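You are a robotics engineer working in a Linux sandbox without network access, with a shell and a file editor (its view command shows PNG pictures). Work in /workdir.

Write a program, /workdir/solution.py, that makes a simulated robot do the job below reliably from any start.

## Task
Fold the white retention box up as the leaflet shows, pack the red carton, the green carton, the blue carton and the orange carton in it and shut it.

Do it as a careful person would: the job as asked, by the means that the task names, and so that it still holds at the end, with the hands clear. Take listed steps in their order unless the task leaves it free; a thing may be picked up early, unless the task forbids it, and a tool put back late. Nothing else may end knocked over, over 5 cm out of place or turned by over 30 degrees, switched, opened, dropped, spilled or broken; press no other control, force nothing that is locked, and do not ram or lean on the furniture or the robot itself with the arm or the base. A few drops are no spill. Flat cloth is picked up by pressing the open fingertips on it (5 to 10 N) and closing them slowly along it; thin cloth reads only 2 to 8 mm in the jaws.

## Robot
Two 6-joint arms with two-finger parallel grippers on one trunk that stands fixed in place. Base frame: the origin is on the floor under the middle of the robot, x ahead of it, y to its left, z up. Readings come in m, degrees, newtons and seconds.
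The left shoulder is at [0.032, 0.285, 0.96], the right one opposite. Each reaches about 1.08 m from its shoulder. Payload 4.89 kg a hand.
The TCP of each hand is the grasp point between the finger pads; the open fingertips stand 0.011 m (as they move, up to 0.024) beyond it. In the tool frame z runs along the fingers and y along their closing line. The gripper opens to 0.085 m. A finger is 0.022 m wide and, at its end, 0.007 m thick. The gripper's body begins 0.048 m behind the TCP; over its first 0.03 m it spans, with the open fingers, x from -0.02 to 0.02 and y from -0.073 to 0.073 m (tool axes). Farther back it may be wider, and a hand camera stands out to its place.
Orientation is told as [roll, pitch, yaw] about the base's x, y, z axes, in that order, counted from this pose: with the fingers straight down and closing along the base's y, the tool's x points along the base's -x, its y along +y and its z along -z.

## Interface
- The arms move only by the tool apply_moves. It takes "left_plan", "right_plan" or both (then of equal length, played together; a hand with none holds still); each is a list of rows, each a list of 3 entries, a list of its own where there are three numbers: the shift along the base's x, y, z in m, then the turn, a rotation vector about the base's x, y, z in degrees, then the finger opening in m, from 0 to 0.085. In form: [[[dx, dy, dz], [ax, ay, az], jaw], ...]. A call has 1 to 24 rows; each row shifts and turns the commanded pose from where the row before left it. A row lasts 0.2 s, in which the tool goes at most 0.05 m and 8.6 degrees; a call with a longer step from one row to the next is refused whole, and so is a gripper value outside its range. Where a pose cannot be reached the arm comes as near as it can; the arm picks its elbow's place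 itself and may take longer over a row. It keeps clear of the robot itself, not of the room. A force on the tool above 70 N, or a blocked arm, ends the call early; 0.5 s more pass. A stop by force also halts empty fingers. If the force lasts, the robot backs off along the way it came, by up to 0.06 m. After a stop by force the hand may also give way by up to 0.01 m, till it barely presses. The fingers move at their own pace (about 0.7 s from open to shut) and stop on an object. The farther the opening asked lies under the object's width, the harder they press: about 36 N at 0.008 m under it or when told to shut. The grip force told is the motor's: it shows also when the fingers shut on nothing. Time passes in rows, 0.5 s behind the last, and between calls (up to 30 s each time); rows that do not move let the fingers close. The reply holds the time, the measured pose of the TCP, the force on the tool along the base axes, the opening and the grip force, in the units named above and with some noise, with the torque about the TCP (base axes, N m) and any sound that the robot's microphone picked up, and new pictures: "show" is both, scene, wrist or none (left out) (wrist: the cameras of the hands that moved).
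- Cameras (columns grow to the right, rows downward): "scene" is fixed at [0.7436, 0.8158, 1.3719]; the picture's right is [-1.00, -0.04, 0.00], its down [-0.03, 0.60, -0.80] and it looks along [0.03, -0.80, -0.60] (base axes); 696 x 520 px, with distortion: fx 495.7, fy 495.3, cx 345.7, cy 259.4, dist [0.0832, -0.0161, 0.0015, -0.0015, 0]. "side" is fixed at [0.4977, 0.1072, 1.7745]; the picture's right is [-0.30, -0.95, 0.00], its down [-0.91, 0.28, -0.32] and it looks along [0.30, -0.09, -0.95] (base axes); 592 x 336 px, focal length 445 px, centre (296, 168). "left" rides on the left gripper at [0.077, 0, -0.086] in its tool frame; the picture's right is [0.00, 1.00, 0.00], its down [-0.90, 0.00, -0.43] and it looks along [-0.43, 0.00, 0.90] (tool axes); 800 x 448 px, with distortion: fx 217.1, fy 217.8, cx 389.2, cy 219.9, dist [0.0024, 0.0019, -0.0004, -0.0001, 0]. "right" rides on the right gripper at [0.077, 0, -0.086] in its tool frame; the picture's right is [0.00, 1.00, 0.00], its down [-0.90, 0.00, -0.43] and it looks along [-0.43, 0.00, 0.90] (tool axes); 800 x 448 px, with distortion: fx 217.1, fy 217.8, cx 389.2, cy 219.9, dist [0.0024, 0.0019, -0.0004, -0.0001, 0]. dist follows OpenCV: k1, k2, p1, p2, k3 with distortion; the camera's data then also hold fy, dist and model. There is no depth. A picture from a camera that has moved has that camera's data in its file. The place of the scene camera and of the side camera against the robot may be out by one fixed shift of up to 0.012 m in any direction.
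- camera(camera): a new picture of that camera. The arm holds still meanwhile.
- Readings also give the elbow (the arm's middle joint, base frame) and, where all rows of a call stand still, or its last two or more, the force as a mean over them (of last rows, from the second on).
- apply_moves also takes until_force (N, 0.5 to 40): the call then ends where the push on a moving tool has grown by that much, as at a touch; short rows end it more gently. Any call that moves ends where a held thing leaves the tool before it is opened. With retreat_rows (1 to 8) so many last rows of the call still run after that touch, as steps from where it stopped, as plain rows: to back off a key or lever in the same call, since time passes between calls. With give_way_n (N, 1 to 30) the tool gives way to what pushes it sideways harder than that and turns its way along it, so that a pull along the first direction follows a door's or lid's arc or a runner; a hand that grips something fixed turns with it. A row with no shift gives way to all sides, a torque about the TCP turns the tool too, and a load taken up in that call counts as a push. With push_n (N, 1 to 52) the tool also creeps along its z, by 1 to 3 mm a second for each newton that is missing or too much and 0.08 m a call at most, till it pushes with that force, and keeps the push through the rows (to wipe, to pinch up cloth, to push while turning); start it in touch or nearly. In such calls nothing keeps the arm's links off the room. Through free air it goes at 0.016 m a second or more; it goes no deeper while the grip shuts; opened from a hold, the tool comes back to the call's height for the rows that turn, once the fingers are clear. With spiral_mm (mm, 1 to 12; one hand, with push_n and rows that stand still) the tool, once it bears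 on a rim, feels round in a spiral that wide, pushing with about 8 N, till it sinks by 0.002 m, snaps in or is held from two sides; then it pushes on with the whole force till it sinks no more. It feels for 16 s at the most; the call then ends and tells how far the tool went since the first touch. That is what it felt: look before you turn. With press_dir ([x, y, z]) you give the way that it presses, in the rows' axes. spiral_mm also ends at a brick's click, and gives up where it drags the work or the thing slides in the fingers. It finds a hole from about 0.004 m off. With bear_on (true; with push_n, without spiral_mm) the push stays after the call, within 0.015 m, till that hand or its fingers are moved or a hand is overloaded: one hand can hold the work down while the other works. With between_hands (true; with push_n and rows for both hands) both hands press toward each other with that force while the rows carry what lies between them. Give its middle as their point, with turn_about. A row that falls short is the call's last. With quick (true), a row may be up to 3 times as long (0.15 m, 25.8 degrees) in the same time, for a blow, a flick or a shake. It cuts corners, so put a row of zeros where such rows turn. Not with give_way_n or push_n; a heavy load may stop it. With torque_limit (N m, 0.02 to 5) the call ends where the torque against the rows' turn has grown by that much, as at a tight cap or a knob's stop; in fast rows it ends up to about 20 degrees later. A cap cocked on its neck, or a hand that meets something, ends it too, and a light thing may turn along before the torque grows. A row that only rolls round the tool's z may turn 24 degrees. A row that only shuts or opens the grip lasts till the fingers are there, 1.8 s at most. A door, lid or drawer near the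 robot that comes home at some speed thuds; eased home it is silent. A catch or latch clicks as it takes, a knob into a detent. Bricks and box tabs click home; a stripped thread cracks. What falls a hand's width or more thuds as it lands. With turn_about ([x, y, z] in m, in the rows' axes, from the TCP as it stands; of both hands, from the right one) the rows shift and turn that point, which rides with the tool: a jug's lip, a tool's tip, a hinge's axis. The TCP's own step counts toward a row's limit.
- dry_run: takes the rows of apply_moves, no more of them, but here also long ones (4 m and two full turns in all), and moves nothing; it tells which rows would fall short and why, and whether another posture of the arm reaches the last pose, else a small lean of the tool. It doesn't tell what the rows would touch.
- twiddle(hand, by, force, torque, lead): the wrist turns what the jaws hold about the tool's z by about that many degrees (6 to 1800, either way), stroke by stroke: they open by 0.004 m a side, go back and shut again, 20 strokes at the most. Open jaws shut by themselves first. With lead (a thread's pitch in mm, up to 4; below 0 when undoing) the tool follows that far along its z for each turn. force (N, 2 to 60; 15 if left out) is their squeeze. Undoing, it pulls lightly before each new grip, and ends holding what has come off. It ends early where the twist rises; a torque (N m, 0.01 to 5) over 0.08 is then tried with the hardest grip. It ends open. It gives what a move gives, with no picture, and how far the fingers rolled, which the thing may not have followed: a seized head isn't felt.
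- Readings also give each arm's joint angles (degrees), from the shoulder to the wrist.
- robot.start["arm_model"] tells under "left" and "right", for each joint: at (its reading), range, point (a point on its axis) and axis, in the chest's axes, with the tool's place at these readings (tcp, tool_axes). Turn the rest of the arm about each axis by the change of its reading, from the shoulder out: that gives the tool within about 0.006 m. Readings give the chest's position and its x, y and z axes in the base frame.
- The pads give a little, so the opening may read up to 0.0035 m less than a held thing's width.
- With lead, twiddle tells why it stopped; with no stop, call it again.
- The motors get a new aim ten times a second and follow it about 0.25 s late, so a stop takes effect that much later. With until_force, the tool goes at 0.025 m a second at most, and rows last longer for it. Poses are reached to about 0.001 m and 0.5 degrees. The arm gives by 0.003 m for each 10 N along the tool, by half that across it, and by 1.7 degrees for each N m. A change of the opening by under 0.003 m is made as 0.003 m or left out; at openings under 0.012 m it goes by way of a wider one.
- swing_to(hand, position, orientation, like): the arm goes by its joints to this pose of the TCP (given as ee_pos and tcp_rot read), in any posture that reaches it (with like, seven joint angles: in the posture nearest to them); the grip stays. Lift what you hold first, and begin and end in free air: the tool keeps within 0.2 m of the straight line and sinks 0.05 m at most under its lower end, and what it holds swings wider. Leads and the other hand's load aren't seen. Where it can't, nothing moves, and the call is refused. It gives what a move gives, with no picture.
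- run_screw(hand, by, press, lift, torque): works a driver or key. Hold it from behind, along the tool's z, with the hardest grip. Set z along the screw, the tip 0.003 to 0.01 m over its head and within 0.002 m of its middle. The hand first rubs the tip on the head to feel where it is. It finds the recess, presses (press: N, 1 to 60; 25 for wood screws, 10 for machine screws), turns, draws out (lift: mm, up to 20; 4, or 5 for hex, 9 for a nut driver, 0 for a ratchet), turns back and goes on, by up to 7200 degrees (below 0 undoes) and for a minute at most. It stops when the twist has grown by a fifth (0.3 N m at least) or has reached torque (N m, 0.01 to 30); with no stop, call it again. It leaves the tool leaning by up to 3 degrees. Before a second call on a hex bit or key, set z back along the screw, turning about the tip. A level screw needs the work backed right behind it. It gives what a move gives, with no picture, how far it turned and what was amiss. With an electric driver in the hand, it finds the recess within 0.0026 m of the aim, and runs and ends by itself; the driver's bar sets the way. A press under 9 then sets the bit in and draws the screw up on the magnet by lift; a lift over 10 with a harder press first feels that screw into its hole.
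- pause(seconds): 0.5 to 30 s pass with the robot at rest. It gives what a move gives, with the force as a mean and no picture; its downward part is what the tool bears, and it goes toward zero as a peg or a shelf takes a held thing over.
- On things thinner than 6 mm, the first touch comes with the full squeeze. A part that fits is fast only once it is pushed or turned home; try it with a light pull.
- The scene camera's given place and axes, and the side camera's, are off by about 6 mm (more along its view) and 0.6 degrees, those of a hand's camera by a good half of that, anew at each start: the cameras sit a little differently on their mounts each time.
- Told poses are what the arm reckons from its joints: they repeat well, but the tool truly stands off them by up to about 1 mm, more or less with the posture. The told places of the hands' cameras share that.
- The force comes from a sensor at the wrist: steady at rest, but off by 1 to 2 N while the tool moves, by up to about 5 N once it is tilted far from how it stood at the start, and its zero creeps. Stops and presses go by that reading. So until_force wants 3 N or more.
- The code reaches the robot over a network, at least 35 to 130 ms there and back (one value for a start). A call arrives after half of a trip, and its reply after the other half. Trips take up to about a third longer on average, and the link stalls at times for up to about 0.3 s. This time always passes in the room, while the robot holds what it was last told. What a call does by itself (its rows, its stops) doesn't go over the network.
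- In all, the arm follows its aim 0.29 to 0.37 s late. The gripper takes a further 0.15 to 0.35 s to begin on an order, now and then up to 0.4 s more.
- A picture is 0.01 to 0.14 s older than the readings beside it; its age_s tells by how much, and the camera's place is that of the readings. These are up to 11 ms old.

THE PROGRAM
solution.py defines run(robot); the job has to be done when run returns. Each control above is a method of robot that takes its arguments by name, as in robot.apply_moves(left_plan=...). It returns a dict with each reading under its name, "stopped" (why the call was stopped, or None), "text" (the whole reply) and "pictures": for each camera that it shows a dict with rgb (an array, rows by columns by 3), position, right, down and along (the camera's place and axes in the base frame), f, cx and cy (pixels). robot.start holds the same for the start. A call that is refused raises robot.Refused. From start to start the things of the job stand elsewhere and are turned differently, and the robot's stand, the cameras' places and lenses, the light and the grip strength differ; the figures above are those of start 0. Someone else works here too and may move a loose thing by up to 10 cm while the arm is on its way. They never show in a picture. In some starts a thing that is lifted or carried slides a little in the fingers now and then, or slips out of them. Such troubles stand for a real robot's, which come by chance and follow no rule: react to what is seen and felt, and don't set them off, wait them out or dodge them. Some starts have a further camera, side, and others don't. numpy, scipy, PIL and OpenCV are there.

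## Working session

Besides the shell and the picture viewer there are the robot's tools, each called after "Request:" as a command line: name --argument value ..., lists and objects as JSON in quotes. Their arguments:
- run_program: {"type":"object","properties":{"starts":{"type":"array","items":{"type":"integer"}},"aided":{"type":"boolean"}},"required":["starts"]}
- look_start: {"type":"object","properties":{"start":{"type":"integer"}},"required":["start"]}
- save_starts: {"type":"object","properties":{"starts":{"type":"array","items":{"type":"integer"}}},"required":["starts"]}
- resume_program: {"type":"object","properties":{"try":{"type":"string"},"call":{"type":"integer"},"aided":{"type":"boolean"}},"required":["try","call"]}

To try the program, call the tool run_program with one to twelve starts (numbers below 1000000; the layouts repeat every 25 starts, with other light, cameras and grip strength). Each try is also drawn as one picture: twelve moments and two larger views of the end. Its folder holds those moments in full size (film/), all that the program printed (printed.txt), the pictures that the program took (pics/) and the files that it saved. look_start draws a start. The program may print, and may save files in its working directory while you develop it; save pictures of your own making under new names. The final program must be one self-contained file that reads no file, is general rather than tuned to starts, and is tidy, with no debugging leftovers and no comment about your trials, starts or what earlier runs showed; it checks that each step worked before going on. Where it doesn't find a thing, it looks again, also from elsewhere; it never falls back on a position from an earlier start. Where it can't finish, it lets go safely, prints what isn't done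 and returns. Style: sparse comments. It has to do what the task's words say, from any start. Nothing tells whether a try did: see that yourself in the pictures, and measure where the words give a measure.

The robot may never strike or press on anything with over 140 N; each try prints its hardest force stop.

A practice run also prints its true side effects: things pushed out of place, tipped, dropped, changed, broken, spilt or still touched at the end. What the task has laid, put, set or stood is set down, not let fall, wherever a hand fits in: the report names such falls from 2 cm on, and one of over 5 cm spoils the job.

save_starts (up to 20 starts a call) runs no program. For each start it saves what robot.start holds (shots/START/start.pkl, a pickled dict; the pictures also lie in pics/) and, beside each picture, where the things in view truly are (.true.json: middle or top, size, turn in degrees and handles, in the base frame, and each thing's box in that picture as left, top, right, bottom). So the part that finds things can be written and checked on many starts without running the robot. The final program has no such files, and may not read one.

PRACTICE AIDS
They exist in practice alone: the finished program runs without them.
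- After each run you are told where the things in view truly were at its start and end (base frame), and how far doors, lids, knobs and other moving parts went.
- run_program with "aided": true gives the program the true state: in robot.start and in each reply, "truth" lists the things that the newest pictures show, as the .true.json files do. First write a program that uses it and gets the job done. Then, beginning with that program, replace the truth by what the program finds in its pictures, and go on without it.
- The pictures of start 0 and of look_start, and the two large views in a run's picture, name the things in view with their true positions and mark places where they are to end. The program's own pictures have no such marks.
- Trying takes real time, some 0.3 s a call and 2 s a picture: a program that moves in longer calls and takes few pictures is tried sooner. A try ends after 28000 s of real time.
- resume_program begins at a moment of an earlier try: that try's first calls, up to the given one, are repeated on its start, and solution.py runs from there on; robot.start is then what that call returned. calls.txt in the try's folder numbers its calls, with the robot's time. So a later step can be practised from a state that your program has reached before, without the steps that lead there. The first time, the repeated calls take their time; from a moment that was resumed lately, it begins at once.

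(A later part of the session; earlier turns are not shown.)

Request:
run_program --starts '[104,141,143,144,130,145,106,115]' --aided true

```text
start 104: the program ran to its end; ended at 89 s after 66 calls; force stops 0; side effects: none; picture: runs/064_start104/film.png
truly, at the start (base frame, m): white retention box middle [0.729, 0.03, 0.741], turned -172.0 degrees; red carton middle [0.975, 0.24, 0.75], turned 160.0 degrees; white retention box inside top [0.73, 0.028, 0.743], turned -172.0 degrees; green carton middle [0.748, 0.317, 0.75], turned -100.0 degrees; blue carton middle [0.694, -0.369, 0.75], turned 105.0 degrees; orange carton middle [0.86, -0.318, 0.75], turned -110.0 degrees; white retention box inner wall middle [0.707, 0.191, 0.741], turned to -0.0 degrees (shut 90.0, open 0.0); white retention box wall top middle [0.711, 0.162, 0.741], turned to -0.0 degrees (shut 90.0, open 0.0); white retention box right front ear middle [0.599, 0.116, 0.741], turned to -0.0 degrees (shut 90.0, open 0.0); white retention box front wall middle [0.715, 0.132, 0.741], turned to -0.0 degrees (shut 90.0, open 0.0); white retention box right lid wing middle [0.651, -0.187, 0.741], turned to 0.0 degrees (shut 90.0, open 0.0); white retention box right back ear middle [0.626, -0.088, 0.741], turned to 0.0 degrees (shut 90.0, open 0.0); white retention box lid middle [0.757, -0.169, 0.741], turned to 0.0 degrees (shut 90.0, open 0.0); white retention box right side middle [0.612, 0.014, 0.741], turned to 0.0 degrees (shut 90.0, open 0.0); white retention box lid flap middle [0.769, -0.262, 0.741], turned to 0.0 degrees (shut 90.0, open 0.0); white retention box left front ear middle [0.832, 0.148, 0.741], turned to -0.0 degrees (shut 90.0, open 0.0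)
truly, at the end (base frame, m): white retention box middle [0.624, 0.02, 0.742], turned -179.0 degrees; red carton middle [0.975, 0.24, 0.75], turned 160.0 degrees; white retention box inside top [0.624, 0.018, 0.743], turned -179.0 degrees; green carton middle [0.748, 0.317, 0.75], turned -100.0 degrees; blue carton middle [0.694, -0.369, 0.75], turned 105.0 degrees; orange carton middle [0.841, -0.4, 0.75], turned -109.0 degrees; white retention box front wall middle [0.622, 0.123, 0.742], turned to -0.0 degrees (shut 90.0, open 0.0); white retention box wall top middle [0.621, 0.153, 0.741], turned to 0.0 degrees (shut 90.0, open 0.0); white retention box lid middle [0.627, -0.181, 0.741], turned to 0.0 degrees (shut 90.0, open 0.0); white retention box inner wall middle [0.621, 0.182, 0.742], turned to 0.2 degrees (shut 90.0, open 0.0); white retention box back wall middle [0.625, -0.083, 0.742], turned to 0.0 degrees (shut 90.0, open 0.0); white retention box left front ear middle [0.74, 0.124, 0.742], turned to -0.0 degrees (shut 90.0, open 0.0); white retention box left lid wing middle [0.734, -0.183, 0.742], turned to 0.0 degrees (shut 90.0, open 0.0); white retention box left back ear middle [0.743, -0.081, 0.742], turned to 0.0 degrees (shut 90.0, open 0.0); white retention box lid flap middle [0.629, -0.275, 0.741], turned to 0.0 degrees (shut 90.0, open 0.0); white retention box right lid wing middle [0.52, -0.187, 0.742], turned to 0.0 degrees (shut 90.0, open 0.0)
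truly, parts that move: white retention box inner wall turns from 90 (shut) to 0 (open) degrees: -0 at the start, -0 to 0.2 on the way, 0.2 at the end; white retention box wall top turns from 90 (shut) to 0 (open) degrees: -0 at the start, -0 to 0.1 on the way, 0 at the end; white retention box right front ear turns from 90 (shut) to 0 (open) degrees: -0 at the start, -0 to -0 on the way, 0 at the end; white retention box front wall turns from 90 (shut) to 0 (open) degrees: -0 at the start, -0 to -0 on the way, -0 at the end; white retention box right lid wing turns from 90 (shut) to 0 (open) degrees: 0 at the start, 0 to 0 on the way, 0 at the end; white retention box right back ear turns from 90 (shut) to 0 (open) degrees: 0 at the start, 0 to 1 on the way, 1 at the end; white retention box lid turns from 90 (shut) to 0 (open) degrees: 0 at the start, 0 to 0.1 on the way, 0 at the end; white retention box right side turns from 90 (shut) to 0 (open) degrees: 0 at the start, -1.4 to 0 on the way, -1 at the end

start 141: the program ran to its end; ended at 144 s after 113 calls; force stops 0; side effects: none; picture: runs/064_start141/film.png
truly, at the start (base frame, m): white retention box middle [0.731, 0.002, 0.741], turned -170.0 degrees; red carton middle [0.896, 0.138, 0.75], turned -54.0 degrees; white retention box inside top [0.731, 0.0, 0.743], turned -170.0 degrees; green carton middle [0.73, 0.429, 0.75], turned -176.0 degrees; blue carton middle [0.844, -0.366, 0.75], turned -177.0 degrees; orange carton middle [0.976, -0.302, 0.75], turned 3.0 degrees; white retention box inner wall middle [0.702, 0.162, 0.741], turned to -0.0 degrees (shut 90.0, open 0.0); white retention box right front ear middle [0.596, 0.082, 0.741], turned to -0.0 degrees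 (shut 90.0, open 0.0); white retention box wall top middle [0.707, 0.133, 0.741], turned to -0.0 degrees (shut 90.0, open 0.0); white retention box front wall middle [0.712, 0.103, 0.741], turned to -0.0 degrees (shut 90.0, open 0.0); white retention box right lid wing middle [0.661, -0.219, 0.741], turned to 0.0 degrees (shut 90.0, open 0.0); white retention box right back ear middle [0.633, -0.12, 0.741], turned to 0.0 degrees (shut 90.0, open 0.0); white retention box right side middle [0.614, -0.019, 0.741], turned to -0.0 degrees (shut 90.0, open 0.0); white retention box left front ear middle [0.829, 0.123, 0.741], turned to -0.0 degrees (shut 90.0, open 0.0); white retention box lid middle [0.766, -0.196, 0.741], turned to 0.0 degrees (shut 90.0, open 0.0); white retention box lid flap middle [0.783, -0.288, 0.741], turned to 0.0 degrees (shut 90.0, open 0.0)
truly, at the end (base frame, m): white retention box middle [0.623, 0.02, 0.742], turned -179.0 degrees; red carton middle [0.842, 0.4, 0.75], turned -55.0 degrees; white retention box inside top [0.623, 0.018, 0.743], turned -179.0 degrees; green carton middle [0.73, 0.429, 0.75], turned -176.0 degrees; blue carton middle [0.841, -0.4, 0.75], turned -177.0 degrees; orange carton middle [0.841, -0.54, 0.75], turned 4.0 degrees; white retention box front wall middle [0.622, 0.123, 0.742], turned to -0.0 degrees (shut 90.0, open 0.0); white retention box wall top middle [0.622, 0.153, 0.742], turned to -0.1 degrees (shut 90.0, open 0.0); white retention box lid middle [0.625, -0.181, 0.741], turned to -0.0 degrees (shut 90.0, open 0.0); white retention box inner wall middle [0.621, 0.183, 0.742], turned to 0.1 degrees (shut 90.0, open 0.0); white retention box back wall middle [0.624, -0.083, 0.741], turned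 to 0.0 degrees (shut 90.0, open 0.0); white retention box left front ear middle [0.74, 0.124, 0.742], turned to -0.0 degrees (shut 90.0, open 0.0); white retention box left lid wing middle [0.732, -0.183, 0.742], turned to 0.0 degrees (shut 90.0, open 0.0); white retention box left back ear middle [0.742, -0.081, 0.742], turned to 0.0 degrees (shut 90.0, open 0.0); white retention box lid flap middle [0.626, -0.275, 0.741], turned to 0.0 degrees (shut 90.0, open 0.0); white retention box right lid wing middle [0.518, -0.185, 0.742], turned to 0.0 degrees (shut 90.0, open 0.0)
truly, parts that move: white retention box inner wall turns from 90 (shut) to 0 (open) degrees: -0 at the start, -0 to 0.1 on the way, 0.1 at the end; white retention box right front ear turns from 90 (shut) to 0 (open) degrees: -0 at the start, -0 to -0 on the way, -0 at the end; white retention box wall top turns from 90 (shut) to 0 (open) degrees: -0 at the start, -0.1 to -0 on the way, -0.1 at the end; white retention box front wall turns from 90 (shut) to 0 (open) degrees: -0 at the start, -0 to -0 on the way, -0 at the end; white retention box right lid wing turns from 90 (shut) to 0 (open) degrees: 0 at the start, 0 to 0 on the way, 0 at the end; white retention box right back ear turns from 90 (shut) to 0 (open) degrees: 0 at the start, -4.6 to 0 on the way, -1.3 at the end; white retention box right side turns from 90 (shut) to 0 (open) degrees: -0 at the start, -1.3 to -0 on the way, -1.3 at the end; white retention box left front ear turns from 90 (shut) to 0 (open) degrees: -0 at the start, -0 to -0 on the way, -0 at the end

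start 143: the program ran to its end; ended at 107 s after 82 calls; force stops 0; side effects: none; picture: runs/064_start143/film.png
truly, at the start (base frame, m): white retention box middle [0.815, -0.072, 0.741], turned 30.0 degrees; red carton middle [0.798, 0.304, 0.75], turned -117.0 degrees; white retention box inside top [0.814, -0.071, 0.743], turned 30.0 degrees; green carton middle [0.897, 0.225, 0.75], turned -25.0 degrees; blue carton middle [0.76, -0.31, 0.75], turned -16.0 degrees; orange carton middle [0.902, -0.359, 0.75], turned -137.0 degrees; white retention box lid flap middle [0.668, 0.183, 0.741], turned to 0.0 degrees (shut 90.0, open 0.0); white retention box left front ear middle [0.764, -0.22, 0.741], turned to -0.0 degrees (shut 90.0, open 0.0); white retention box left side middle [0.713, -0.131, 0.741], turned to 0.0 degrees (shut 90.0, open 0.0); white retention box left lid wing middle [0.62, 0.051, 0.741], turned to 0.0 degrees (shut 90.0, open 0.0); white retention box lid middle [0.715, 0.102, 0.741], turned to -0.0 degrees (shut 90.0, open 0.0); white retention box left back ear middle [0.662, -0.043, 0.741], turned to 0.0 degrees (shut 90.0, open 0.0); white retention box right lid wing middle [0.806, 0.158, 0.741], turned to 0.0 degrees (shut 90.0, open 0.0); white retention box front wall middle [0.867, -0.162, 0.741], turned to -0.0 degrees (shut 90.0, open 0.0); white retention box wall top middle [0.882, -0.188, 0.741], turned to -0.0 degrees (shut 90.0, open 0.0); white retention box inner wall middle [0.896, -0.213, 0.741], turned to -0.0 degrees (shut 90.0, open 0.0)
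truly, at the end (base frame, m): white retention box middle [0.673, -0.021, 0.742], turned -1.0 degrees; red carton middle [0.8, 0.399, 0.75], turned -117.0 degrees; white retention box inside top [0.673, -0.019, 0.743], turned -1.0 degrees; green carton middle [0.897, 0.225, 0.75], turned -25.0 degrees; blue carton middle [0.8, -0.401, 0.75], turned -16.0 degrees; orange carton middle [0.902, -0.359, 0.75], turned -137.0 degrees; white retention box front wall middle [0.671, -0.124, 0.742], turned to -0.0 degrees (shut 90.0, open 0.0); white retention box wall top middle [0.67, -0.154, 0.741], turned to 0.0 degrees (shut 90.0, open 0.0); white retention box lid middle [0.676, 0.18, 0.742], turned to 0.0 degrees (shut 90.0, open 0.0); white retention box inner wall middle [0.67, -0.183, 0.742], turned to 0.0 degrees (shut 90.0, open 0.0); white retention box back wall middle [0.674, 0.082, 0.742], turned to 0.0 degrees (shut 90.0, open 0.0); white retention box right lid wing middle [0.783, 0.182, 0.742], turned to -0.0 degrees (shut 90.0, open 0.0); white retention box right front ear middle [0.789, -0.125, 0.742], turned to 0.0 degrees (shut 90.0, open 0.0); white retention box right back ear middle [0.792, 0.08, 0.742], turned to 0.0 degrees (shut 90.0, open 0.0); white retention box lid flap middle [0.678, 0.274, 0.742], turned to 0.0 degrees (shut 90.0, open 0.0); white retention box left lid wing middle [0.569, 0.186, 0.742], turned to -0.0 degrees (shut 90.0, open 0.0)
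truly, parts that move: white retention box lid flap turns from 90 (shut) to 0 (open) degrees: 0 at the start, 0 to 0 on the way, 0 at the end; white retention box left front ear turns from 90 (shut) to 0 (open) degrees: -0 at the start, -1.6 to -0 on the way, -1.4 at the end; white retention box left side turns from 90 (shut) to 0 (open) degrees: 0 at the start, -0.1 to 0 on the way, -0.1 at the end; white retention box left lid wing turns from 90 (shut) to 0 (open) degrees: 0 at the start, 0 to 0 on the way, -0 at the end; white retention box lid turns from 90 (shut) to 0 (open) degrees: -0 at the start, -0 to 0.1 on the way, 0 at the end; white retention box left back ear turns from 90 (shut) to 0 (open) degrees: 0 at the start, -0.3 to 0 on the way, -0.3 at the end; white retention box right lid wing turns from 90 (shut) to 0 (open) degrees: 0 at the start, -0.1 to 0 on the way, -0 at the end; white retention box front wall turns from 90 (shut) to 0 (open) degrees: -0 at the start, -0 to -0 on the way, -0 at the end

start 144: the program ran to its end; ended at 119 s after 87 calls; force stops 0; side effects: none; picture: runs/064_start144/film.png
truly, at the start (base frame, m): white retention box middle [0.749, -0.095, 0.741], turned -2.0 degrees; red carton middle [0.802, 0.389, 0.75], turned -116.0 degrees; white retention box inside top [0.749, -0.093, 0.743], turned -2.0 degrees; green carton middle [0.833, 0.281, 0.75], turned 128.0 degrees; blue carton middle [0.67, -0.389, 0.75], turned -167.0 degrees; orange carton middle [0.922, -0.333, 0.75], turned 96.0 degrees; white retention box lid flap middle [0.758, 0.2, 0.741], turned to 0.0 degrees (shut 90.0, open 0.0); white retention box left front ear middle [0.628, -0.194, 0.741], turned to -0.0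 degrees (shut 90.0, open 0.0); white retention box left side middle [0.631, -0.091, 0.741], turned to -0.0 degrees (shut 90.0, open 0.0); white retention box left lid wing middle [0.648, 0.113, 0.741], turned to 0.0 degrees (shut 90.0, open 0.0); white retention box lid middle [0.755, 0.106, 0.741], turned to 0.0 degrees (shut 90.0, open 0.0); white retention box wall top middle [0.745, -0.228, 0.741], turned to -0.0 degrees (shut 90.0, open 0.0); white retention box front wall middle [0.746, -0.198, 0.741], turned to -0.0 degrees (shut 90.0, open 0.0); white retention box inner wall middle [0.744, -0.257, 0.741], turned to -0.0 degrees (shut 90.0, open 0.0); white retention box right lid wing middle [0.862, 0.106, 0.741], turned to 0.0 degrees (shut 90.0, open 0.0); white retention box left back ear middle [0.634, 0.011, 0.741], turned to 0.0 degrees (shut 90.0, open 0.0)
truly, at the end (base frame, m): white retention box middle [0.621, -0.02, 0.742], turned -1.0 degrees; red carton middle [0.802, 0.389, 0.75], turned -116.0 degrees; white retention box inside top [0.621, -0.019, 0.743], turned -1.0 degrees; green carton middle [0.659, 0.4, 0.75], turned 128.0 degrees; blue carton middle [0.67, -0.389, 0.75], turned -167.0 degrees; orange carton middle [0.84, -0.4, 0.75], turned 96.0 degrees; white retention box front wall middle [0.62, -0.124, 0.742], turned to -0.0 degrees (shut 90.0, open 0.0); white retention box wall top middle [0.62, -0.153, 0.742], turned to 0.4 degrees (shut 90.0, open 0.0); white retention box lid middle [0.624, 0.181, 0.741], turned to -0.0 degrees (shut 90.0, open 0.0); white retention box inner wall middle [0.619, -0.183, 0.742], turned to 0.1 degrees (shut 90.0, open 0.0); white retention box back wall middle [0.623, 0.083, 0.741], turned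 to 0.0 degrees (shut 90.0, open 0.0); white retention box right front ear middle [0.738, -0.124, 0.742], turned to -0.0 degrees (shut 90.0, open 0.0); white retention box right lid wing middle [0.731, 0.183, 0.742], turned to 0.0 degrees (shut 90.0, open 0.0); white retention box right back ear middle [0.741, 0.081, 0.742], turned to 0.0 degrees (shut 90.0, open 0.0); white retention box lid flap middle [0.625, 0.274, 0.741], turned to 0.0 degrees (shut 90.0, open 0.0); white retention box left lid wing middle [0.517, 0.186, 0.742], turned to 0.0 degrees (shut 90.0, open 0.0)
truly, parts that move: white retention box lid flap turns from 90 (shut) to 0 (open) degrees: 0 at the start, 0 to 0 on the way, 0 at the end; white retention box left front ear turns from 90 (shut) to 0 (open) degrees: -0 at the start, -0 to -0 on the way, 0 at the end; white retention box left side turns from 90 (shut) to 0 (open) degrees: -0 at the start, -0.4 to -0 on the way, -0.4 at the end; white retention box left lid wing turns from 90 (shut) to 0 (open) degrees: 0 at the start, 0 to 0 on the way, 0 at the end; white retention box lid turns from 90 (shut) to 0 (open) degrees: 0 at the start, 0 to 0 on the way, -0 at the end; white retention box wall top turns from 90 (shut) to 0 (open) degrees: -0 at the start, -0 to 0.4 on the way, 0.4 at the end; white retention box front wall turns from 90 (shut) to 0 (open) degrees: -0 at the start, -0.1 to -0 on the way, -0 at the end; white retention box inner wall turns from 90 (shut) to 0 (open) degrees: -0 at the start, -0 to 0.1 on the way, 0.1 at the end

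start 130: the program ran to its end; ended at 49 s after 41 calls; force stops 0; side effects: none; picture: runs/064_start130/film.png
truly, at the start (base frame, m): white retention box middle [0.828, -0.082, 0.741], turned 151.0 degrees; red carton middle [0.96, 0.348, 0.75], turned 167.0 degrees; white retention box inside top [0.827, -0.083, 0.743], turned 151.0 degrees; green carton middle [0.746, 0.346, 0.75], turned -151.0 degrees; blue carton middle [0.678, -0.54, 0.75], turned -175.0 degrees; orange carton middle [0.88, -0.463, 0.75], turned 72.0 degrees; white retention box right lid wing middle [0.635, -0.209, 0.741], turned to 0.0 degrees (shut 90.0, open 0.0); white retention box lid flap middle [0.685, -0.339, 0.741], turned to 0.0 degrees (shut 90.0, open 0.0); white retention box lid middle [0.73, -0.258, 0.741], turned to 0.0 degrees (shut 90.0, open 0.0); white retention box right back ear middle [0.675, -0.114, 0.741], turned to 0.0 degrees (shut 90.0, open 0.0); white retention box back wall middle [0.778, -0.172, 0.741], turned to -0.0 degrees (shut 90.0, open 0.0); white retention box left lid wing middle [0.823, -0.312, 0.741], turned to 0.0 degrees (shut 90.0, open 0.0); white retention box right side middle [0.725, -0.024, 0.741], turned to -0.0 degrees (shut 90.0, open 0.0); white retention box right front ear middle [0.774, 0.065, 0.741], turned to -0.0 degrees (shut 90.0, open 0.0); white retention box left back ear middle [0.882, -0.228, 0.741], turned to 0.0 degrees (shut 90.0, open 0.0)
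truly, at the end (base frame, m): white retention box middle [0.625, 0.02, 0.742], turned 179.0 degrees; red carton middle [0.96, 0.348, 0.75], turned 167.0 degrees; white retention box inside top [0.625, 0.018, 0.743], turned 179.0 degrees; green carton middle [0.746, 0.346, 0.75], turned -151.0 degrees; blue carton middle [0.678, -0.54, 0.75], turned -175.0 degrees; orange carton middle [0.88, -0.463, 0.75], turned 72.0 degrees; white retention box front wall middle [0.626, 0.123, 0.742], turned to -0.0 degrees (shut 90.0, open 0.0); white retention box wall top middle [0.626, 0.153, 0.741], turned to 0.0 degrees (shut 90.0, open 0.0); white retention box lid middle [0.622, -0.182, 0.741], turned to -0.0 degrees (shut 90.0, open 0.0); white retention box inner wall middle [0.627, 0.182, 0.742], turned to 0.0 degrees (shut 90.0, open 0.0); white retention box back wall middle [0.624, -0.084, 0.741], turned to 0.0 degrees (shut 90.0, open 0.0); white retention box left lid wing middle [0.73, -0.186, 0.742], turned to 0.0 degrees (shut 90.0, open 0.0); white retention box left front ear middle [0.744, 0.121, 0.742], turned to 0.0 degrees (shut 90.0, open 0.0); white retention box left back ear middle [0.742, -0.084, 0.742], turned to 0.0 degrees (shut 90.0, open 0.0); white retention box lid flap middle [0.621, -0.275, 0.741], turned to 0.0 degrees (shut 90.0, open 0.0); white retention box right lid wing middle [0.515, -0.184, 0.742], turned to 0.0 degrees (shut 90.0, open 0.0)
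truly, parts that move: white retention box right lid wing turns from 90 (shut) to 0 (open) degrees: 0 at the start, 0 to 0 on the way, 0 at the end; white retention box lid flap turns from 90 (shut) to 0 (open) degrees: 0 at the start, 0 to 0 on the way, 0 at the end; white retention box lid turns from 90 (shut) to 0 (open) degrees: 0 at the start, 0 to 0 on the way, -0 at the end; white retention box right back ear turns from 90 (shut) to 0 (open) degrees: 0 at the start, 0 to 0 on the way, 0 at the end; white retention box back wall turns from 90 (shut) to 0 (open) degrees: -0 at the start, -0 to -0 on the way, 0 at the end; white retention box left lid wing turns from 90 (shut) to 0 (open) degrees: 0 at the start, 0 to 0 on the way, 0 at the end; white retention box right side turns from 90 (shut) to 0 (open) degrees: -0 at the start, -0 to -0 on the way, -0 at the end; white retention box right front ear turns from 90 (shut) to 0 (open) degrees: -0 at the start, -0.2 to 0.1 on the way, -0.2 at the end

start 145: the program ran to its end; ended at 97 s after 67 calls; force stops 0; side effects: none; picture: runs/064_start145/film.png
truly, at the start (base frame, m): white retention box middle [0.829, -0.016, 0.741], turned 174.0 degrees; red carton middle [0.919, 0.239, 0.75], turned -1.0 degrees; white retention box inside top [0.829, -0.018, 0.743], turned 174.0 degrees; green carton middle [0.819, 0.257, 0.75], turned 126.0 degrees; blue carton middle [0.933, -0.418, 0.75], turned -15.0 degrees; orange carton middle [1.027, -0.302, 0.75], turned 112.0 degrees; white retention box right front ear middle [0.723, 0.099, 0.741], turned to -0.0 degrees (shut 90.0, open 0.0); white retention box inner wall middle [0.846, 0.146, 0.741], turned to -0.0 degrees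 (shut 90.0, open 0.0); white retention box wall top middle [0.843, 0.117, 0.741], turned to -0.0 degrees (shut 90.0, open 0.0); white retention box right side middle [0.712, -0.003, 0.741], turned to 0.0 degrees (shut 90.0, open 0.0); white retention box front wall middle [0.84, 0.087, 0.741], turned to -0.0 degrees (shut 90.0, open 0.0); white retention box right lid wing middle [0.701, -0.208, 0.741], turned to 0.0 degrees (shut 90.0, open 0.0); white retention box right back ear middle [0.701, -0.105, 0.741], turned to 0.0 degrees (shut 90.0, open 0.0); white retention box lid middle [0.808, -0.216, 0.741], turned to 0.0 degrees (shut 90.0, open 0.0); white retention box lid flap middle [0.798, -0.309, 0.741], turned to 0.0 degrees (shut 90.0, open 0.0); white retention box left front ear middle [0.957, 0.074, 0.741], turned to -0.0 degrees (shut 90.0, open 0.0)
truly, at the end (base frame, m): white retention box middle [0.63, 0.023, 0.742], turned 177.0 degrees; red carton middle [0.75, 0.469, 0.75], turned -1.0 degrees; white retention box inside top [0.63, 0.021, 0.743], turned 177.0 degrees; green carton middle [0.841, 0.399, 0.75], turned 126.0 degrees; blue carton middle [0.933, -0.418, 0.75], turned -15.0 degrees; orange carton middle [1.027, -0.302, 0.75], turned 112.0 degrees; white retention box front wall middle [0.635, 0.126, 0.742], turned to 0.0 degrees (shut 90.0, open 0.0); white retention box wall top middle [0.636, 0.156, 0.742], turned to 0.0 degrees (shut 90.0, open 0.0); white retention box lid middle [0.621, -0.178, 0.741], turned to 0.0 degrees (shut 90.0, open 0.0); white retention box inner wall middle [0.638, 0.186, 0.742], turned to 0.0 degrees (shut 90.0, open 0.0); white retention box back wall middle [0.626, -0.08, 0.742], turned to -0.0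 degrees (shut 90.0, open 0.0); white retention box left lid wing middle [0.728, -0.186, 0.741], turned to -0.0 degrees (shut 90.0, open 0.0); white retention box left front ear middle [0.753, 0.12, 0.742], turned to 0.0 degrees (shut 90.0, open 0.0); white retention box left back ear middle [0.744, -0.085, 0.742], turned to -0.0 degrees (shut 90.0, open 0.0); white retention box right front ear middle [0.517, 0.131, 0.741], turned to -1.5 degrees (shut 90.0, open 0.0); white retention box lid flap middle [0.617, -0.271, 0.742], turned to 0.0 degrees (shut 90.0, open 0.0)
truly, parts that move: white retention box right front ear turns from 90 (shut) to 0 (open) degrees: -0 at the start, -2.8 to -0 on the way, -1.5 at the end; white retention box inner wall turns from 90 (shut) to 0 (open) degrees: -0 at the start, -0 to -0 on the way, 0 at the end; white retention box wall top turns from 90 (shut) to 0 (open) degrees: -0 at the start, -0 to -0 on the way, 0 at the end; white retention box right side turns from 90 (shut) to 0 (open) degrees: 0 at the start, 0 to 0 on the way, -0 at the end; white retention box front wall turns from 90 (shut) to 0 (open) degrees: -0 at the start, -0 to -0 on the way, 0 at the end; white retention box right lid wing turns from 90 (shut) to 0 (open) degrees: 0 at the start, 0 to 0 on the way, 0 at the end; white retention box right back ear turns from 90 (shut) to 0 (open) degrees: 0 at the start, 0 to 0 on the way, 0 at the end; white retention box lid turns from 90 (shut) to 0 (open) degrees: 0 at the start, 0 to 0 on the way, 0 at the end

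start 106: the program ran to its end; ended at 122 s after 87 calls; force stops 0; side effects: none; picture: runs/064_start106/film.png
truly, at the start (base frame, m): white retention box middle [0.796, 0.03, 0.741], turned -159.0 degrees; red carton middle [0.676, 0.266, 0.75], turned -36.0 degrees; white retention box inside top [0.797, 0.029, 0.743], turned -159.0 degrees; green carton middle [0.737, 0.39, 0.75], turned -2.0 degrees; blue carton middle [0.642, -0.224, 0.75], turned -94.0 degrees; orange carton middle [0.723, -0.426, 0.75], turned -131.0 degrees; white retention box right lid wing middle [0.77, -0.199, 0.741], turned to 0.0 degrees (shut 90.0, open 0.0); white retention box lid flap middle [0.903, -0.244, 0.741], turned to 0.0 degrees (shut 90.0, open 0.0); white retention box right back ear middle [0.723, -0.108, 0.741], turned to 0.0 degrees (shut 90.0, open 0.0); white retention box inner wall middle [0.737, 0.182, 0.741], turned to -0.0 degrees (shut 90.0, open 0.0); white retention box wall top middle [0.748, 0.154, 0.741], turned to -0.0 degrees (shut 90.0, open 0.0); white retention box lid middle [0.869, -0.157, 0.741], turned to 0.0 degrees (shut 90.0, open 0.0); white retention box right front ear middle [0.649, 0.083, 0.741], turned to -0.0 degrees (shut 90.0, open 0.0); white retention box front wall middle [0.759, 0.126, 0.741], turned to -0.0 degrees (shut 90.0, open 0.0); white retention box back wall middle [0.834, -0.066, 0.741], turned to -0.0 degrees (shut 90.0, open 0.0); white retention box right side middle [0.686, -0.013, 0.741], turned to 0.0 degrees (shut 90.0, open 0.0)
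truly, at the end (base frame, m): white retention box middle [0.623, 0.02, 0.742], turned -179.0 degrees; red carton middle [0.662, 0.47, 0.75], turned -36.0 degrees; white retention box inside top [0.623, 0.018, 0.743], turned -179.0 degrees; green carton middle [0.737, 0.39, 0.75], turned -2.0 degrees; blue carton middle [0.842, -0.399, 0.75], turned -94.0 degrees; orange carton middle [0.723, -0.426, 0.75], turned -131.0 degrees; white retention box front wall middle [0.622, 0.123, 0.742], turned to -0.0 degrees (shut 90.0, open 0.0); white retention box wall top middle [0.621, 0.153, 0.742], turned to 0.1 degrees (shut 90.0, open 0.0); white retention box lid middle [0.627, -0.181, 0.741], turned to -0.0 degrees (shut 90.0, open 0.0); white retention box inner wall middle [0.621, 0.183, 0.742], turned to 0.1 degrees (shut 90.0, open 0.0); white retention box back wall middle [0.625, -0.083, 0.741], turned to 0.0 degrees (shut 90.0, open 0.0); white retention box left front ear middle [0.74, 0.124, 0.742], turned to -0.0 degrees (shut 90.0, open 0.0); white retention box left lid wing middle [0.734, -0.183, 0.742], turned to 0.0 degrees (shut 90.0, open 0.0); white retention box left back ear middle [0.743, -0.081, 0.742], turned to 0.0 degrees (shut 90.0, open 0.0); white retention box lid flap middle [0.628, -0.275, 0.742], turned to 0.0 degrees (shut 90.0, open 0.0); white retention box right lid wing middle [0.52, -0.186, 0.742], turned to 0.0 degrees (shut 90.0, open 0.0)
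truly, parts that move: white retention box right lid wing turns from 90 (shut) to 0 (open) degrees: 0 at the start, 0 to 0 on the way, 0 at the end; white retention box lid flap turns from 90 (shut) to 0 (open) degrees: 0 at the start, 0 to 0 on the way, 0 at the end; white retention box right back ear turns from 90 (shut) to 0 (open) degrees: 0 at the start, -0.6 to 0.3 on the way, -0.6 at the end; white retention box inner wall turns from 90 (shut) to 0 (open) degrees: -0 at the start, -0 to 0.1 on the way, 0.1 at the end; white retention box wall top turns from 90 (shut) to 0 (open) degrees: -0 at the start, -0 to 0.1 on the way, 0.1 at the end; white retention box lid turns from 90 (shut) to 0 (open) degrees: 0 at the start, 0 to 0 on the way, -0 at the end; white retention box right front ear turns from 90 (shut) to 0 (open) degrees: -0 at the start, -0 to -0 on the way, 0 at the end; white retention box front wall turns from 90 (shut) to 0 (open) degrees: -0 at the start, -0 to -0 on the way, -0 at the end

start 115: the program ran to its end; ended at 117 s after 87 calls; force stops 0; side effects: none; picture: runs/064_start115/film.png
truly, at the start (base frame, m): white retention box middle [0.735, 0.136, 0.741], turned -170.0 degrees; red carton middle [0.67, 0.388, 0.75], turned 114.0 degrees; white retention box inside top [0.735, 0.134, 0.743], turned -170.0 degrees; green carton middle [0.927, 0.411, 0.75], turned 28.0 degrees; blue carton middle [0.711, -0.298, 0.75], turned -34.0 degrees; orange carton middle [0.845, -0.27, 0.75], turned 136.0 degrees; white retention box inner wall middle [0.707, 0.296, 0.741], turned to -0.0 degrees (shut 90.0, open 0.0); white retention box wall top middle [0.712, 0.267, 0.741], turned to -0.0 degrees (shut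 90.0, open 0.0); white retention box right lid wing middle [0.665, -0.084, 0.741], turned to 0.0 degrees (shut 90.0, open 0.0); white retention box right front ear middle [0.601, 0.216, 0.741], turned to -0.0 degrees (shut 90.0, open 0.0); white retention box front wall middle [0.717, 0.238, 0.741], turned to -0.0 degrees (shut 90.0, open 0.0); white retention box right back ear middle [0.637, 0.014, 0.741], turned to 0.0 degrees (shut 90.0, open 0.0); white retention box lid flap middle [0.787, -0.154, 0.741], turned to 0.0 degrees (shut 90.0, open 0.0); white retention box lid middle [0.77, -0.062, 0.741], turned to 0.0 degrees (shut 90.0, open 0.0); white retention box right side middle [0.619, 0.115, 0.741], turned to 0.0 degrees (shut 90.0, open 0.0); white retention box left front ear middle [0.833, 0.258, 0.741], turned to -0.0 degrees (shut 90.0, open 0.0)
truly, at the end (base frame, m): white retention box middle [0.626, 0.017, 0.742], turned -177.0 degrees; red carton middle [0.67, 0.388, 0.75], turned 114.0 degrees; white retention box inside top [0.626, 0.015, 0.743], turned -177.0 degrees; green carton middle [0.927, 0.411, 0.75], turned 28.0 degrees; blue carton middle [0.751, -0.401, 0.75], turned -35.0 degrees; orange carton middle [0.84, -0.469, 0.75], turned 136.0 degrees; white retention box front wall middle [0.621, 0.12, 0.742], turned to -0.0 degrees (shut 90.0, open 0.0); white retention box wall top middle [0.62, 0.15, 0.742], turned to 0.3 degrees (shut 90.0, open 0.0); white retention box lid middle [0.636, -0.184, 0.741], turned to -0.0 degrees (shut 90.0, open 0.0); white retention box inner wall middle [0.618, 0.179, 0.742], turned to 0.0 degrees (shut 90.0, open 0.0); white retention box back wall middle [0.631, -0.087, 0.741], turned to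 0.0 degrees (shut 90.0, open 0.0); white retention box left front ear middle [0.739, 0.125, 0.742], turned to -0.0 degrees (shut 90.0, open 0.0); white retention box left lid wing middle [0.743, -0.183, 0.742], turned to 0.0 degrees (shut 90.0, open 0.0); white retention box left back ear middle [0.749, -0.08, 0.742], turned to 0.0 degrees (shut 90.0, open 0.0); white retention box right lid wing middle [0.529, -0.193, 0.742], turned to 0.0 degrees (shut 90.0, open 0.0); white retention box lid flap middle [0.64, -0.278, 0.741], turned to 0.0 degrees (shut 90.0, open 0.0)
truly, parts that move: white retention box inner wall turns from 90 (shut) to 0 (open) degrees: -0 at the start, -0 to -0 on the way, 0 at the end; white retention box wall top turns from 90 (shut) to 0 (open) degrees: -0 at the start, -0 to 0.3 on the way, 0.3 at the end; white retention box right lid wing turns from 90 (shut) to 0 (open) degrees: 0 at the start, 0 to 0 on the way, 0 at the end; white retention box right front ear turns from 90 (shut) to 0 (open) degrees: -0 at the start, -0 to -0 on the way, 0 at the end; white retention box front wall turns from 90 (shut) to 0 (open) degrees: -0 at the start, -0 to -0 on the way, -0 at the end; white retention box right back ear turns from 90 (shut) to 0 (open) degrees: 0 at the start, -3.1 to 0.2 on the way, -1.5 at the end; white retention box lid flap turns from 90 (shut) to 0 (open) degrees: 0 at the start, 0 to 0 on the way, 0 at the end; white retention box lid turns from 90 (shut) to 0 (open) degrees: 0 at the start, 0 to 0 on the way, -0 at the end
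```

```bash
cd /workdir; ./summ 064; for d in runs/064_*; do echo $d; grep 'calibrated\|^L.*attempt\|!!' $d/log.txt | sed 's/  */ /g; s/array//g' | cut -c1-180; grep '  carton' $d/log.txt | sed 's/.*)) //; s/  */ /g' | tr '\n' ' '; echo; done
```

```text
064_start104 last 1 0:2 clicks 0 minsup 0.93 maxerr 0.8 
064_start106 last 1 0:2 clicks 0 minsup 0.92 maxerr 1.4 
064_start115 last 1 0:2 clicks 0 minsup 0.93 maxerr 1.0 
064_start130 last 1  clicks 0 minsup 0.89 maxerr 0.7 
064_start141 last 1 0:3 clicks 0 minsup 0.90 maxerr 1.8 
064_start143 last 1 0:2 clicks 0 minsup 0.95 maxerr 1.1 
064_start144 last 1 0:2 clicks 0 minsup 0.94 maxerr 0.5 
064_start145 last 1  clicks 0 minsup 0.92 maxerr 1.1 
runs/064_start104
 calibrated True cpu 1 edge 571.4 far sup 0.96 error [0.5 0. 0.2] {'left': ([-2.6, 0.1, 2.9, 0.3, -0.1, -0.4]), 'right': ([ 3.4, -2.4, 1.7, -0.3, -0. , -0. ])}
L8 attempt t=70 [655.8 -19.7 -8.1] sup 0.94 cpu 3 err [ 0.8 0.3 -0.1]
L10 attempt t=89 [623.9 -19.6 -1. ] sup 0.93 cpu 0 err [-0.1 0.4 0. ]
[-0.7 0.5] [1.3 0.4] [0.9 0.2] [ 2.3 -0.7] [ 0.6 -0.6] [0.5 0.4] 
runs/064_start106
 calibrated True cpu 1 edge 571.3 far sup 0.96 error [-0.3 -0.9 -0.3] {'left': ([-1.1, 0.6, 5.7, -0.3, 0.1, -0.2]), 'right': ([ 4.6, 3.1, 2.1, 0.2, 0.1, -0.1])}
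L11 attempt t=101 [652.6 -21. -8. ] sup 0.93 cpu 3 err [ 0.6 -1. -0. ]
L13 attempt t=121 [623.4 -20.9 -1. ] sup 0.92 cpu 0 err [ 0.4 -0.9 -0. ]
[ 7.6 -0.1] [ 1.2 -0.7]  carton blue None None [ 1.8 -0.7] [ 0.4 -0.4] [ 0.4 -0.2] [ 0.7 -0.1] [ 0.7 -0.8] [0.4 0.1] [ 0.3 -0.3] [-0.1 0. ] [-0.5 0.5] 
runs/064_start115
 calibrated True cpu 1 edge 570.5 far sup 0.95 error [-0.7 0.2 -0.2] {'left': ([-0.1, 0.6, -2.1, -0.3, -0.2, -0.3]), 'right': ([ 2.2, 3.1, 4.2, -0. , 0.1, 0.2])}
L11 attempt t=97 [671.1 -38.6 -11. ] sup 0.94 cpu 4 err [-0.9 -0.6 -0. ]
L13 attempt t=117 [625.8 -17. -2.9] sup 0.93 cpu 0 err [-0.2 0. 0.1]
[1.3 3.7] [-1.8 0.8] [ 0.7 -0. ] [ 0.3 -0.1] [-0.7 0. ] [-1.7 0.1] [0.8 0.3] [-0.2 1.3] [ 0.5 -0. ] [ 0.3 -0.3] [0.4 0.1] [ 0.1 -0.3] 
runs/064_start130
 calibrated True cpu 1 edge 571.7 far sup 0.95 error [ 0.6 -1. -0. ] {'left': ([ 2.8, 5.5, 1. , 0. , -0. , 0.2]), 'right': ([-1.1, -1.2, -3.2, -0.2, 0. , -0. ])}
L7 attempt t=49 [625.7 -20.2 0.6] sup 0.89 cpu 0 err [ 0.7 -0.2 -0.4]
[ 3. -1.] [ 2.7 -1.3] [5.7 1.9] [-0.3 -0.2] [0.5 0.4] [-2.8 8. ] [1.8 0.4] [-0.1 0.4] 
runs/064_start141
 calibrated True cpu 1 edge 571.5 far sup 0.95 error [-0.1 -0.4 -0.2] {'left': ([ 1.7, 2.7, -2. , 0.3, 0.3, 0.2]), 'right': ([ 4.3, 0.9, 1.3, -0.2, -0.4, -0.2])}
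L12 attempt t=111 [640.3 -14.4 -6.4] sup 0.91 cpu 0 err [ 0.3 -0.4 -0.4]
L14 attempt t=127 [635.9 -11.7 -5.5] sup 0.92 cpu 0 err [ 0.9 -0.7 -0.5]
L16 attempt t=144 [623.7 -20.6 -0.7] sup 0.90 cpu 0 err [ 0.7 -0.6 0.3]
[ 0.6 -0.8] [ 1.2 -0.8] [ 1.4 -0.5] [-0.6 -2.9] [ 0.2 -0.2] [1. 0.] [ 1.3 -0.1] [1.3 0.2] [ 0.5 -0. ] [ 1. -0.6] 
runs/064_start143
 calibrated True cpu 1 edge 620.4 far sup 0.95 error [ 0.1 0.1 -0.1] {'left': ([ 3.2, -2.4, -2.5, -0.3, -0.1, 0.3]), 'right': ([ 0.5, 1.6, -0.3, 0.1, -0.3, -0.2])}
L10 attempt t=90 [686.1 -18.9 0.6] sup 0.95 cpu 0 err [ 0.1 1.1 -0.4]
L12 attempt t=107 [672.9 -20. -1.1] sup 0.95 cpu 0 err [-0.1 1. -0.1]
[1.2 1.3] [1. 0.6] [0.5 1.2] [1. 0.2] [0.4 1.1] [0. 0.9] [0.6 1.7] [1.2 0.8] 
runs/064_start144
 calibrated True cpu 1 edge 570.0 far sup 0.95 error [-0.8 -0.3 0.2] {'left': ([ 0.4, 3. , 3.4, -0.3, -0.1, 0.3]), 'right': ([ 2.3, -0.3, -4.2, -0.2, 0. , -0.1])}
L11 attempt t=97 [657.6 -33.9 -4.8] sup 0.94 cpu 4 err [-0.4 0.1 0.2]
L13 attempt t=119 [620.8 -20.4 -0.8] sup 0.95 cpu 0 err [-0.2 -0.4 0.2]
[-0.8 -0.5] [-0.7 -0.7] [-0.9 7.6] [ 0.5 -2.5] [-1.2 -0.7] [-2.2 -0.5] [-0.5 0. ] [-0.1 0.3] [0.2 0.1] [-0.2 0.3] [-0.5 -1. ] [-0.6 -0.6] 
runs/064_start145
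 calibrated True cpu 1 edge 570.7 far sup 0.95 error [-0.3 -1.2 0.1] {'left': ([ 2.2, 1.9, 0.6, -0.1, -0.2, 0.3]), 'right': ([ 2.3, -0. , 0.5, 0.3, -0.4, -0. ])}
L10 attempt t=97 [630.3 -24.1 2.6] sup 0.92 cpu 0 err [ 0.3 -1.1 -0.4]
[ 1.2 -1. ] [ 1.4 -1.7] [ 0.3 -1.3] [-0.5 -0.4] [ 0.3 -1.1] [ 0. -0.9] [ 0.4 -1.6] [ 0. -2.] 
```

```bash
cd /workdir; ls; wc -l src/*.py; cat src/build; cat src/1_base.py
```

```text
dev
last
mont
pics
runs
shots
show
solution.py
spyshow
src
start0
summ
tmp
  107 src/1_base.py
  367 src/2_see.py
  162 src/3_bot.py
  471 src/4_fold.py
  310 src/5_pack.py
   91 src/dev.py
   17 src/x1.py
   13 src/x2.py
    9 src/x3.py
    7 src/x4.py
    3 src/x5.py
   19 src/x6.py
 1576 total
#!/usr/bin/env python
"""build [final | dev] [stop=N] [resume=RUN:STEP]"""
import sys, glob, pickle
src = ''.join(open(f).read() for f in sorted(glob.glob('/workdir/src/[1-5]_*.py'))); opts = dict(a.split('=') for a in sys.argv[2:])
if sys.argv[1] == 'dev':
    src += open('/workdir/src/dev.py').read()
    if 'exp' in opts: src += open('/workdir/src/%s.py' % opts['exp']).read()
    if 'stop' in opts: src += 'STOP = %s\n' % opts['stop']
    if 'resume' in opts:
        run, step = opts['resume'].split(':'); d = glob.glob('/workdir/runs/%s*' % run)[0]
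        snap = [s for s in pickle.load(open(d + '/snaps.pkl', 'rb')) if s['step'] == int(step)][0]; src += 'RESUME = %r\n' % snap; print(d, 'call', snap['call'])
open(opts.get('out', '/workdir/solution.py'), 'w').write(src)
"""Folds a retention box from its flat blank, packs four cartons in it and shuts it.

Lengths are in mm and angles in degrees. The scene is mirrored, if need be, so that the lid lies to the left: L is
the hand on the lid's side, F the hand on the front wall's side. In the box's frame x runs from the near side wall to
the far one and y from the front wall to the lid. Card springs back, so each crease is bent well past its angle.
"""
from collections import namedtuple
from contextlib import suppress
from functools import partial
from itertools import product

import cv2
import numpy as np
from scipy.optimize import least_squares
from scipy.spatial.transform import Rotation

TABLE = 740.0
L, F = 'left', 'right'
OUT = {L: 1, F: -1}
SIDE = {-1: 'near', 1: 'far'}
END = {-1: 'front', 1: 'back'}
UP = np.array([0.0, 0.0, 1.0])
FINGERS_DOWN = np.diag([-1.0, 1.0, -1.0])

Pose = namedtuple('Pose', 'p R jaw')


class Halt(Exception):
    """The job cannot go on."""


class Blocked(Halt):
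    """A step went wrong and may be tried again."""


# Geometry

def sin(a):
    return np.sin(np.radians(a))


def cos(a):
    return np.cos(np.radians(a))


def vec(*v):
    return np.array(v, float)


def norm(v):
    return np.linalg.norm(v, axis=-1)


def heading(v):
    return np.degrees(np.arctan2(v[1], v[0]))


def turn(*v):
    return Rotation.from_rotvec(np.radians(v)).as_matrix()


def between(a, b):
    """The shift and the rotation vector that lead from one pose to another."""
    return b.p - a.p, np.degrees(Rotation.from_matrix(b.R @ a.R.T).as_rotvec())


def graded(n, *keys):
    """n rows of figures that pass through the keys, evenly spaced in the first figure."""
    keys = np.array(keys, float)
    first = np.linspace(keys[0, 0], keys[-1, 0], n)
    return np.stack([np.interp(first, keys[:, 0], column) for column in keys.T], 1)


def chain(pose, n, *keys):
    """n poses from each key to the next."""
    return [pose(*k) for a, b in zip(keys, keys[1:]) for k in np.linspace(a, b, n + 1)[1:]]


def tool(camera=180, lean_x=0, lean_y=0):
    """Fingers down, the camera on the side of that heading, the wrist leaning toward x and y."""
    return turn(-lean_y, lean_x, 0) @ turn(0, 0, camera - 180) @ FINGERS_DOWN


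def finger_length(jaw):
    """How far the fingertips stand beyond the TCP."""
    return 11 + 57.2 * (np.sqrt(1 - ((jaw / 2 - 5) / 57.2) ** 2) - 0.755)


def tip_at(p, R, jaw=0, corner=(0, 0)):
    return Pose(p - R @ [*corner, finger_length(jaw)], R, jaw)


def posture(hand, pose):
    """How far the arm stretches for a pose, and the roll of its last joint."""
    flip = np.diag([1.0, OUT[hand], 1.0])
    R = flip @ pose.R @ flip
    wrist = flip @ pose.p - 242 * R[:, 2] - [60, 420, 960]
    plane = turn(0, 0, -heading(wrist) - np.degrees(np.arcsin(min(1, 134 / norm(wrist[:2])))))
    wrist, R = plane @ wrist, plane @ R @ FINGERS_DOWN
    pitch = heading(R[[2, 0], 2])
    return np.hypot(wrist[0] - 100 * cos(pitch), wrist[2] + 100 * sin(pitch)), heading(R[1, [1, 0]])


def reachable(hand, *poses):
    return all(stretch < 800 and abs(roll) < 160 for stretch, roll in (posture(hand, p) for p in poses))
```

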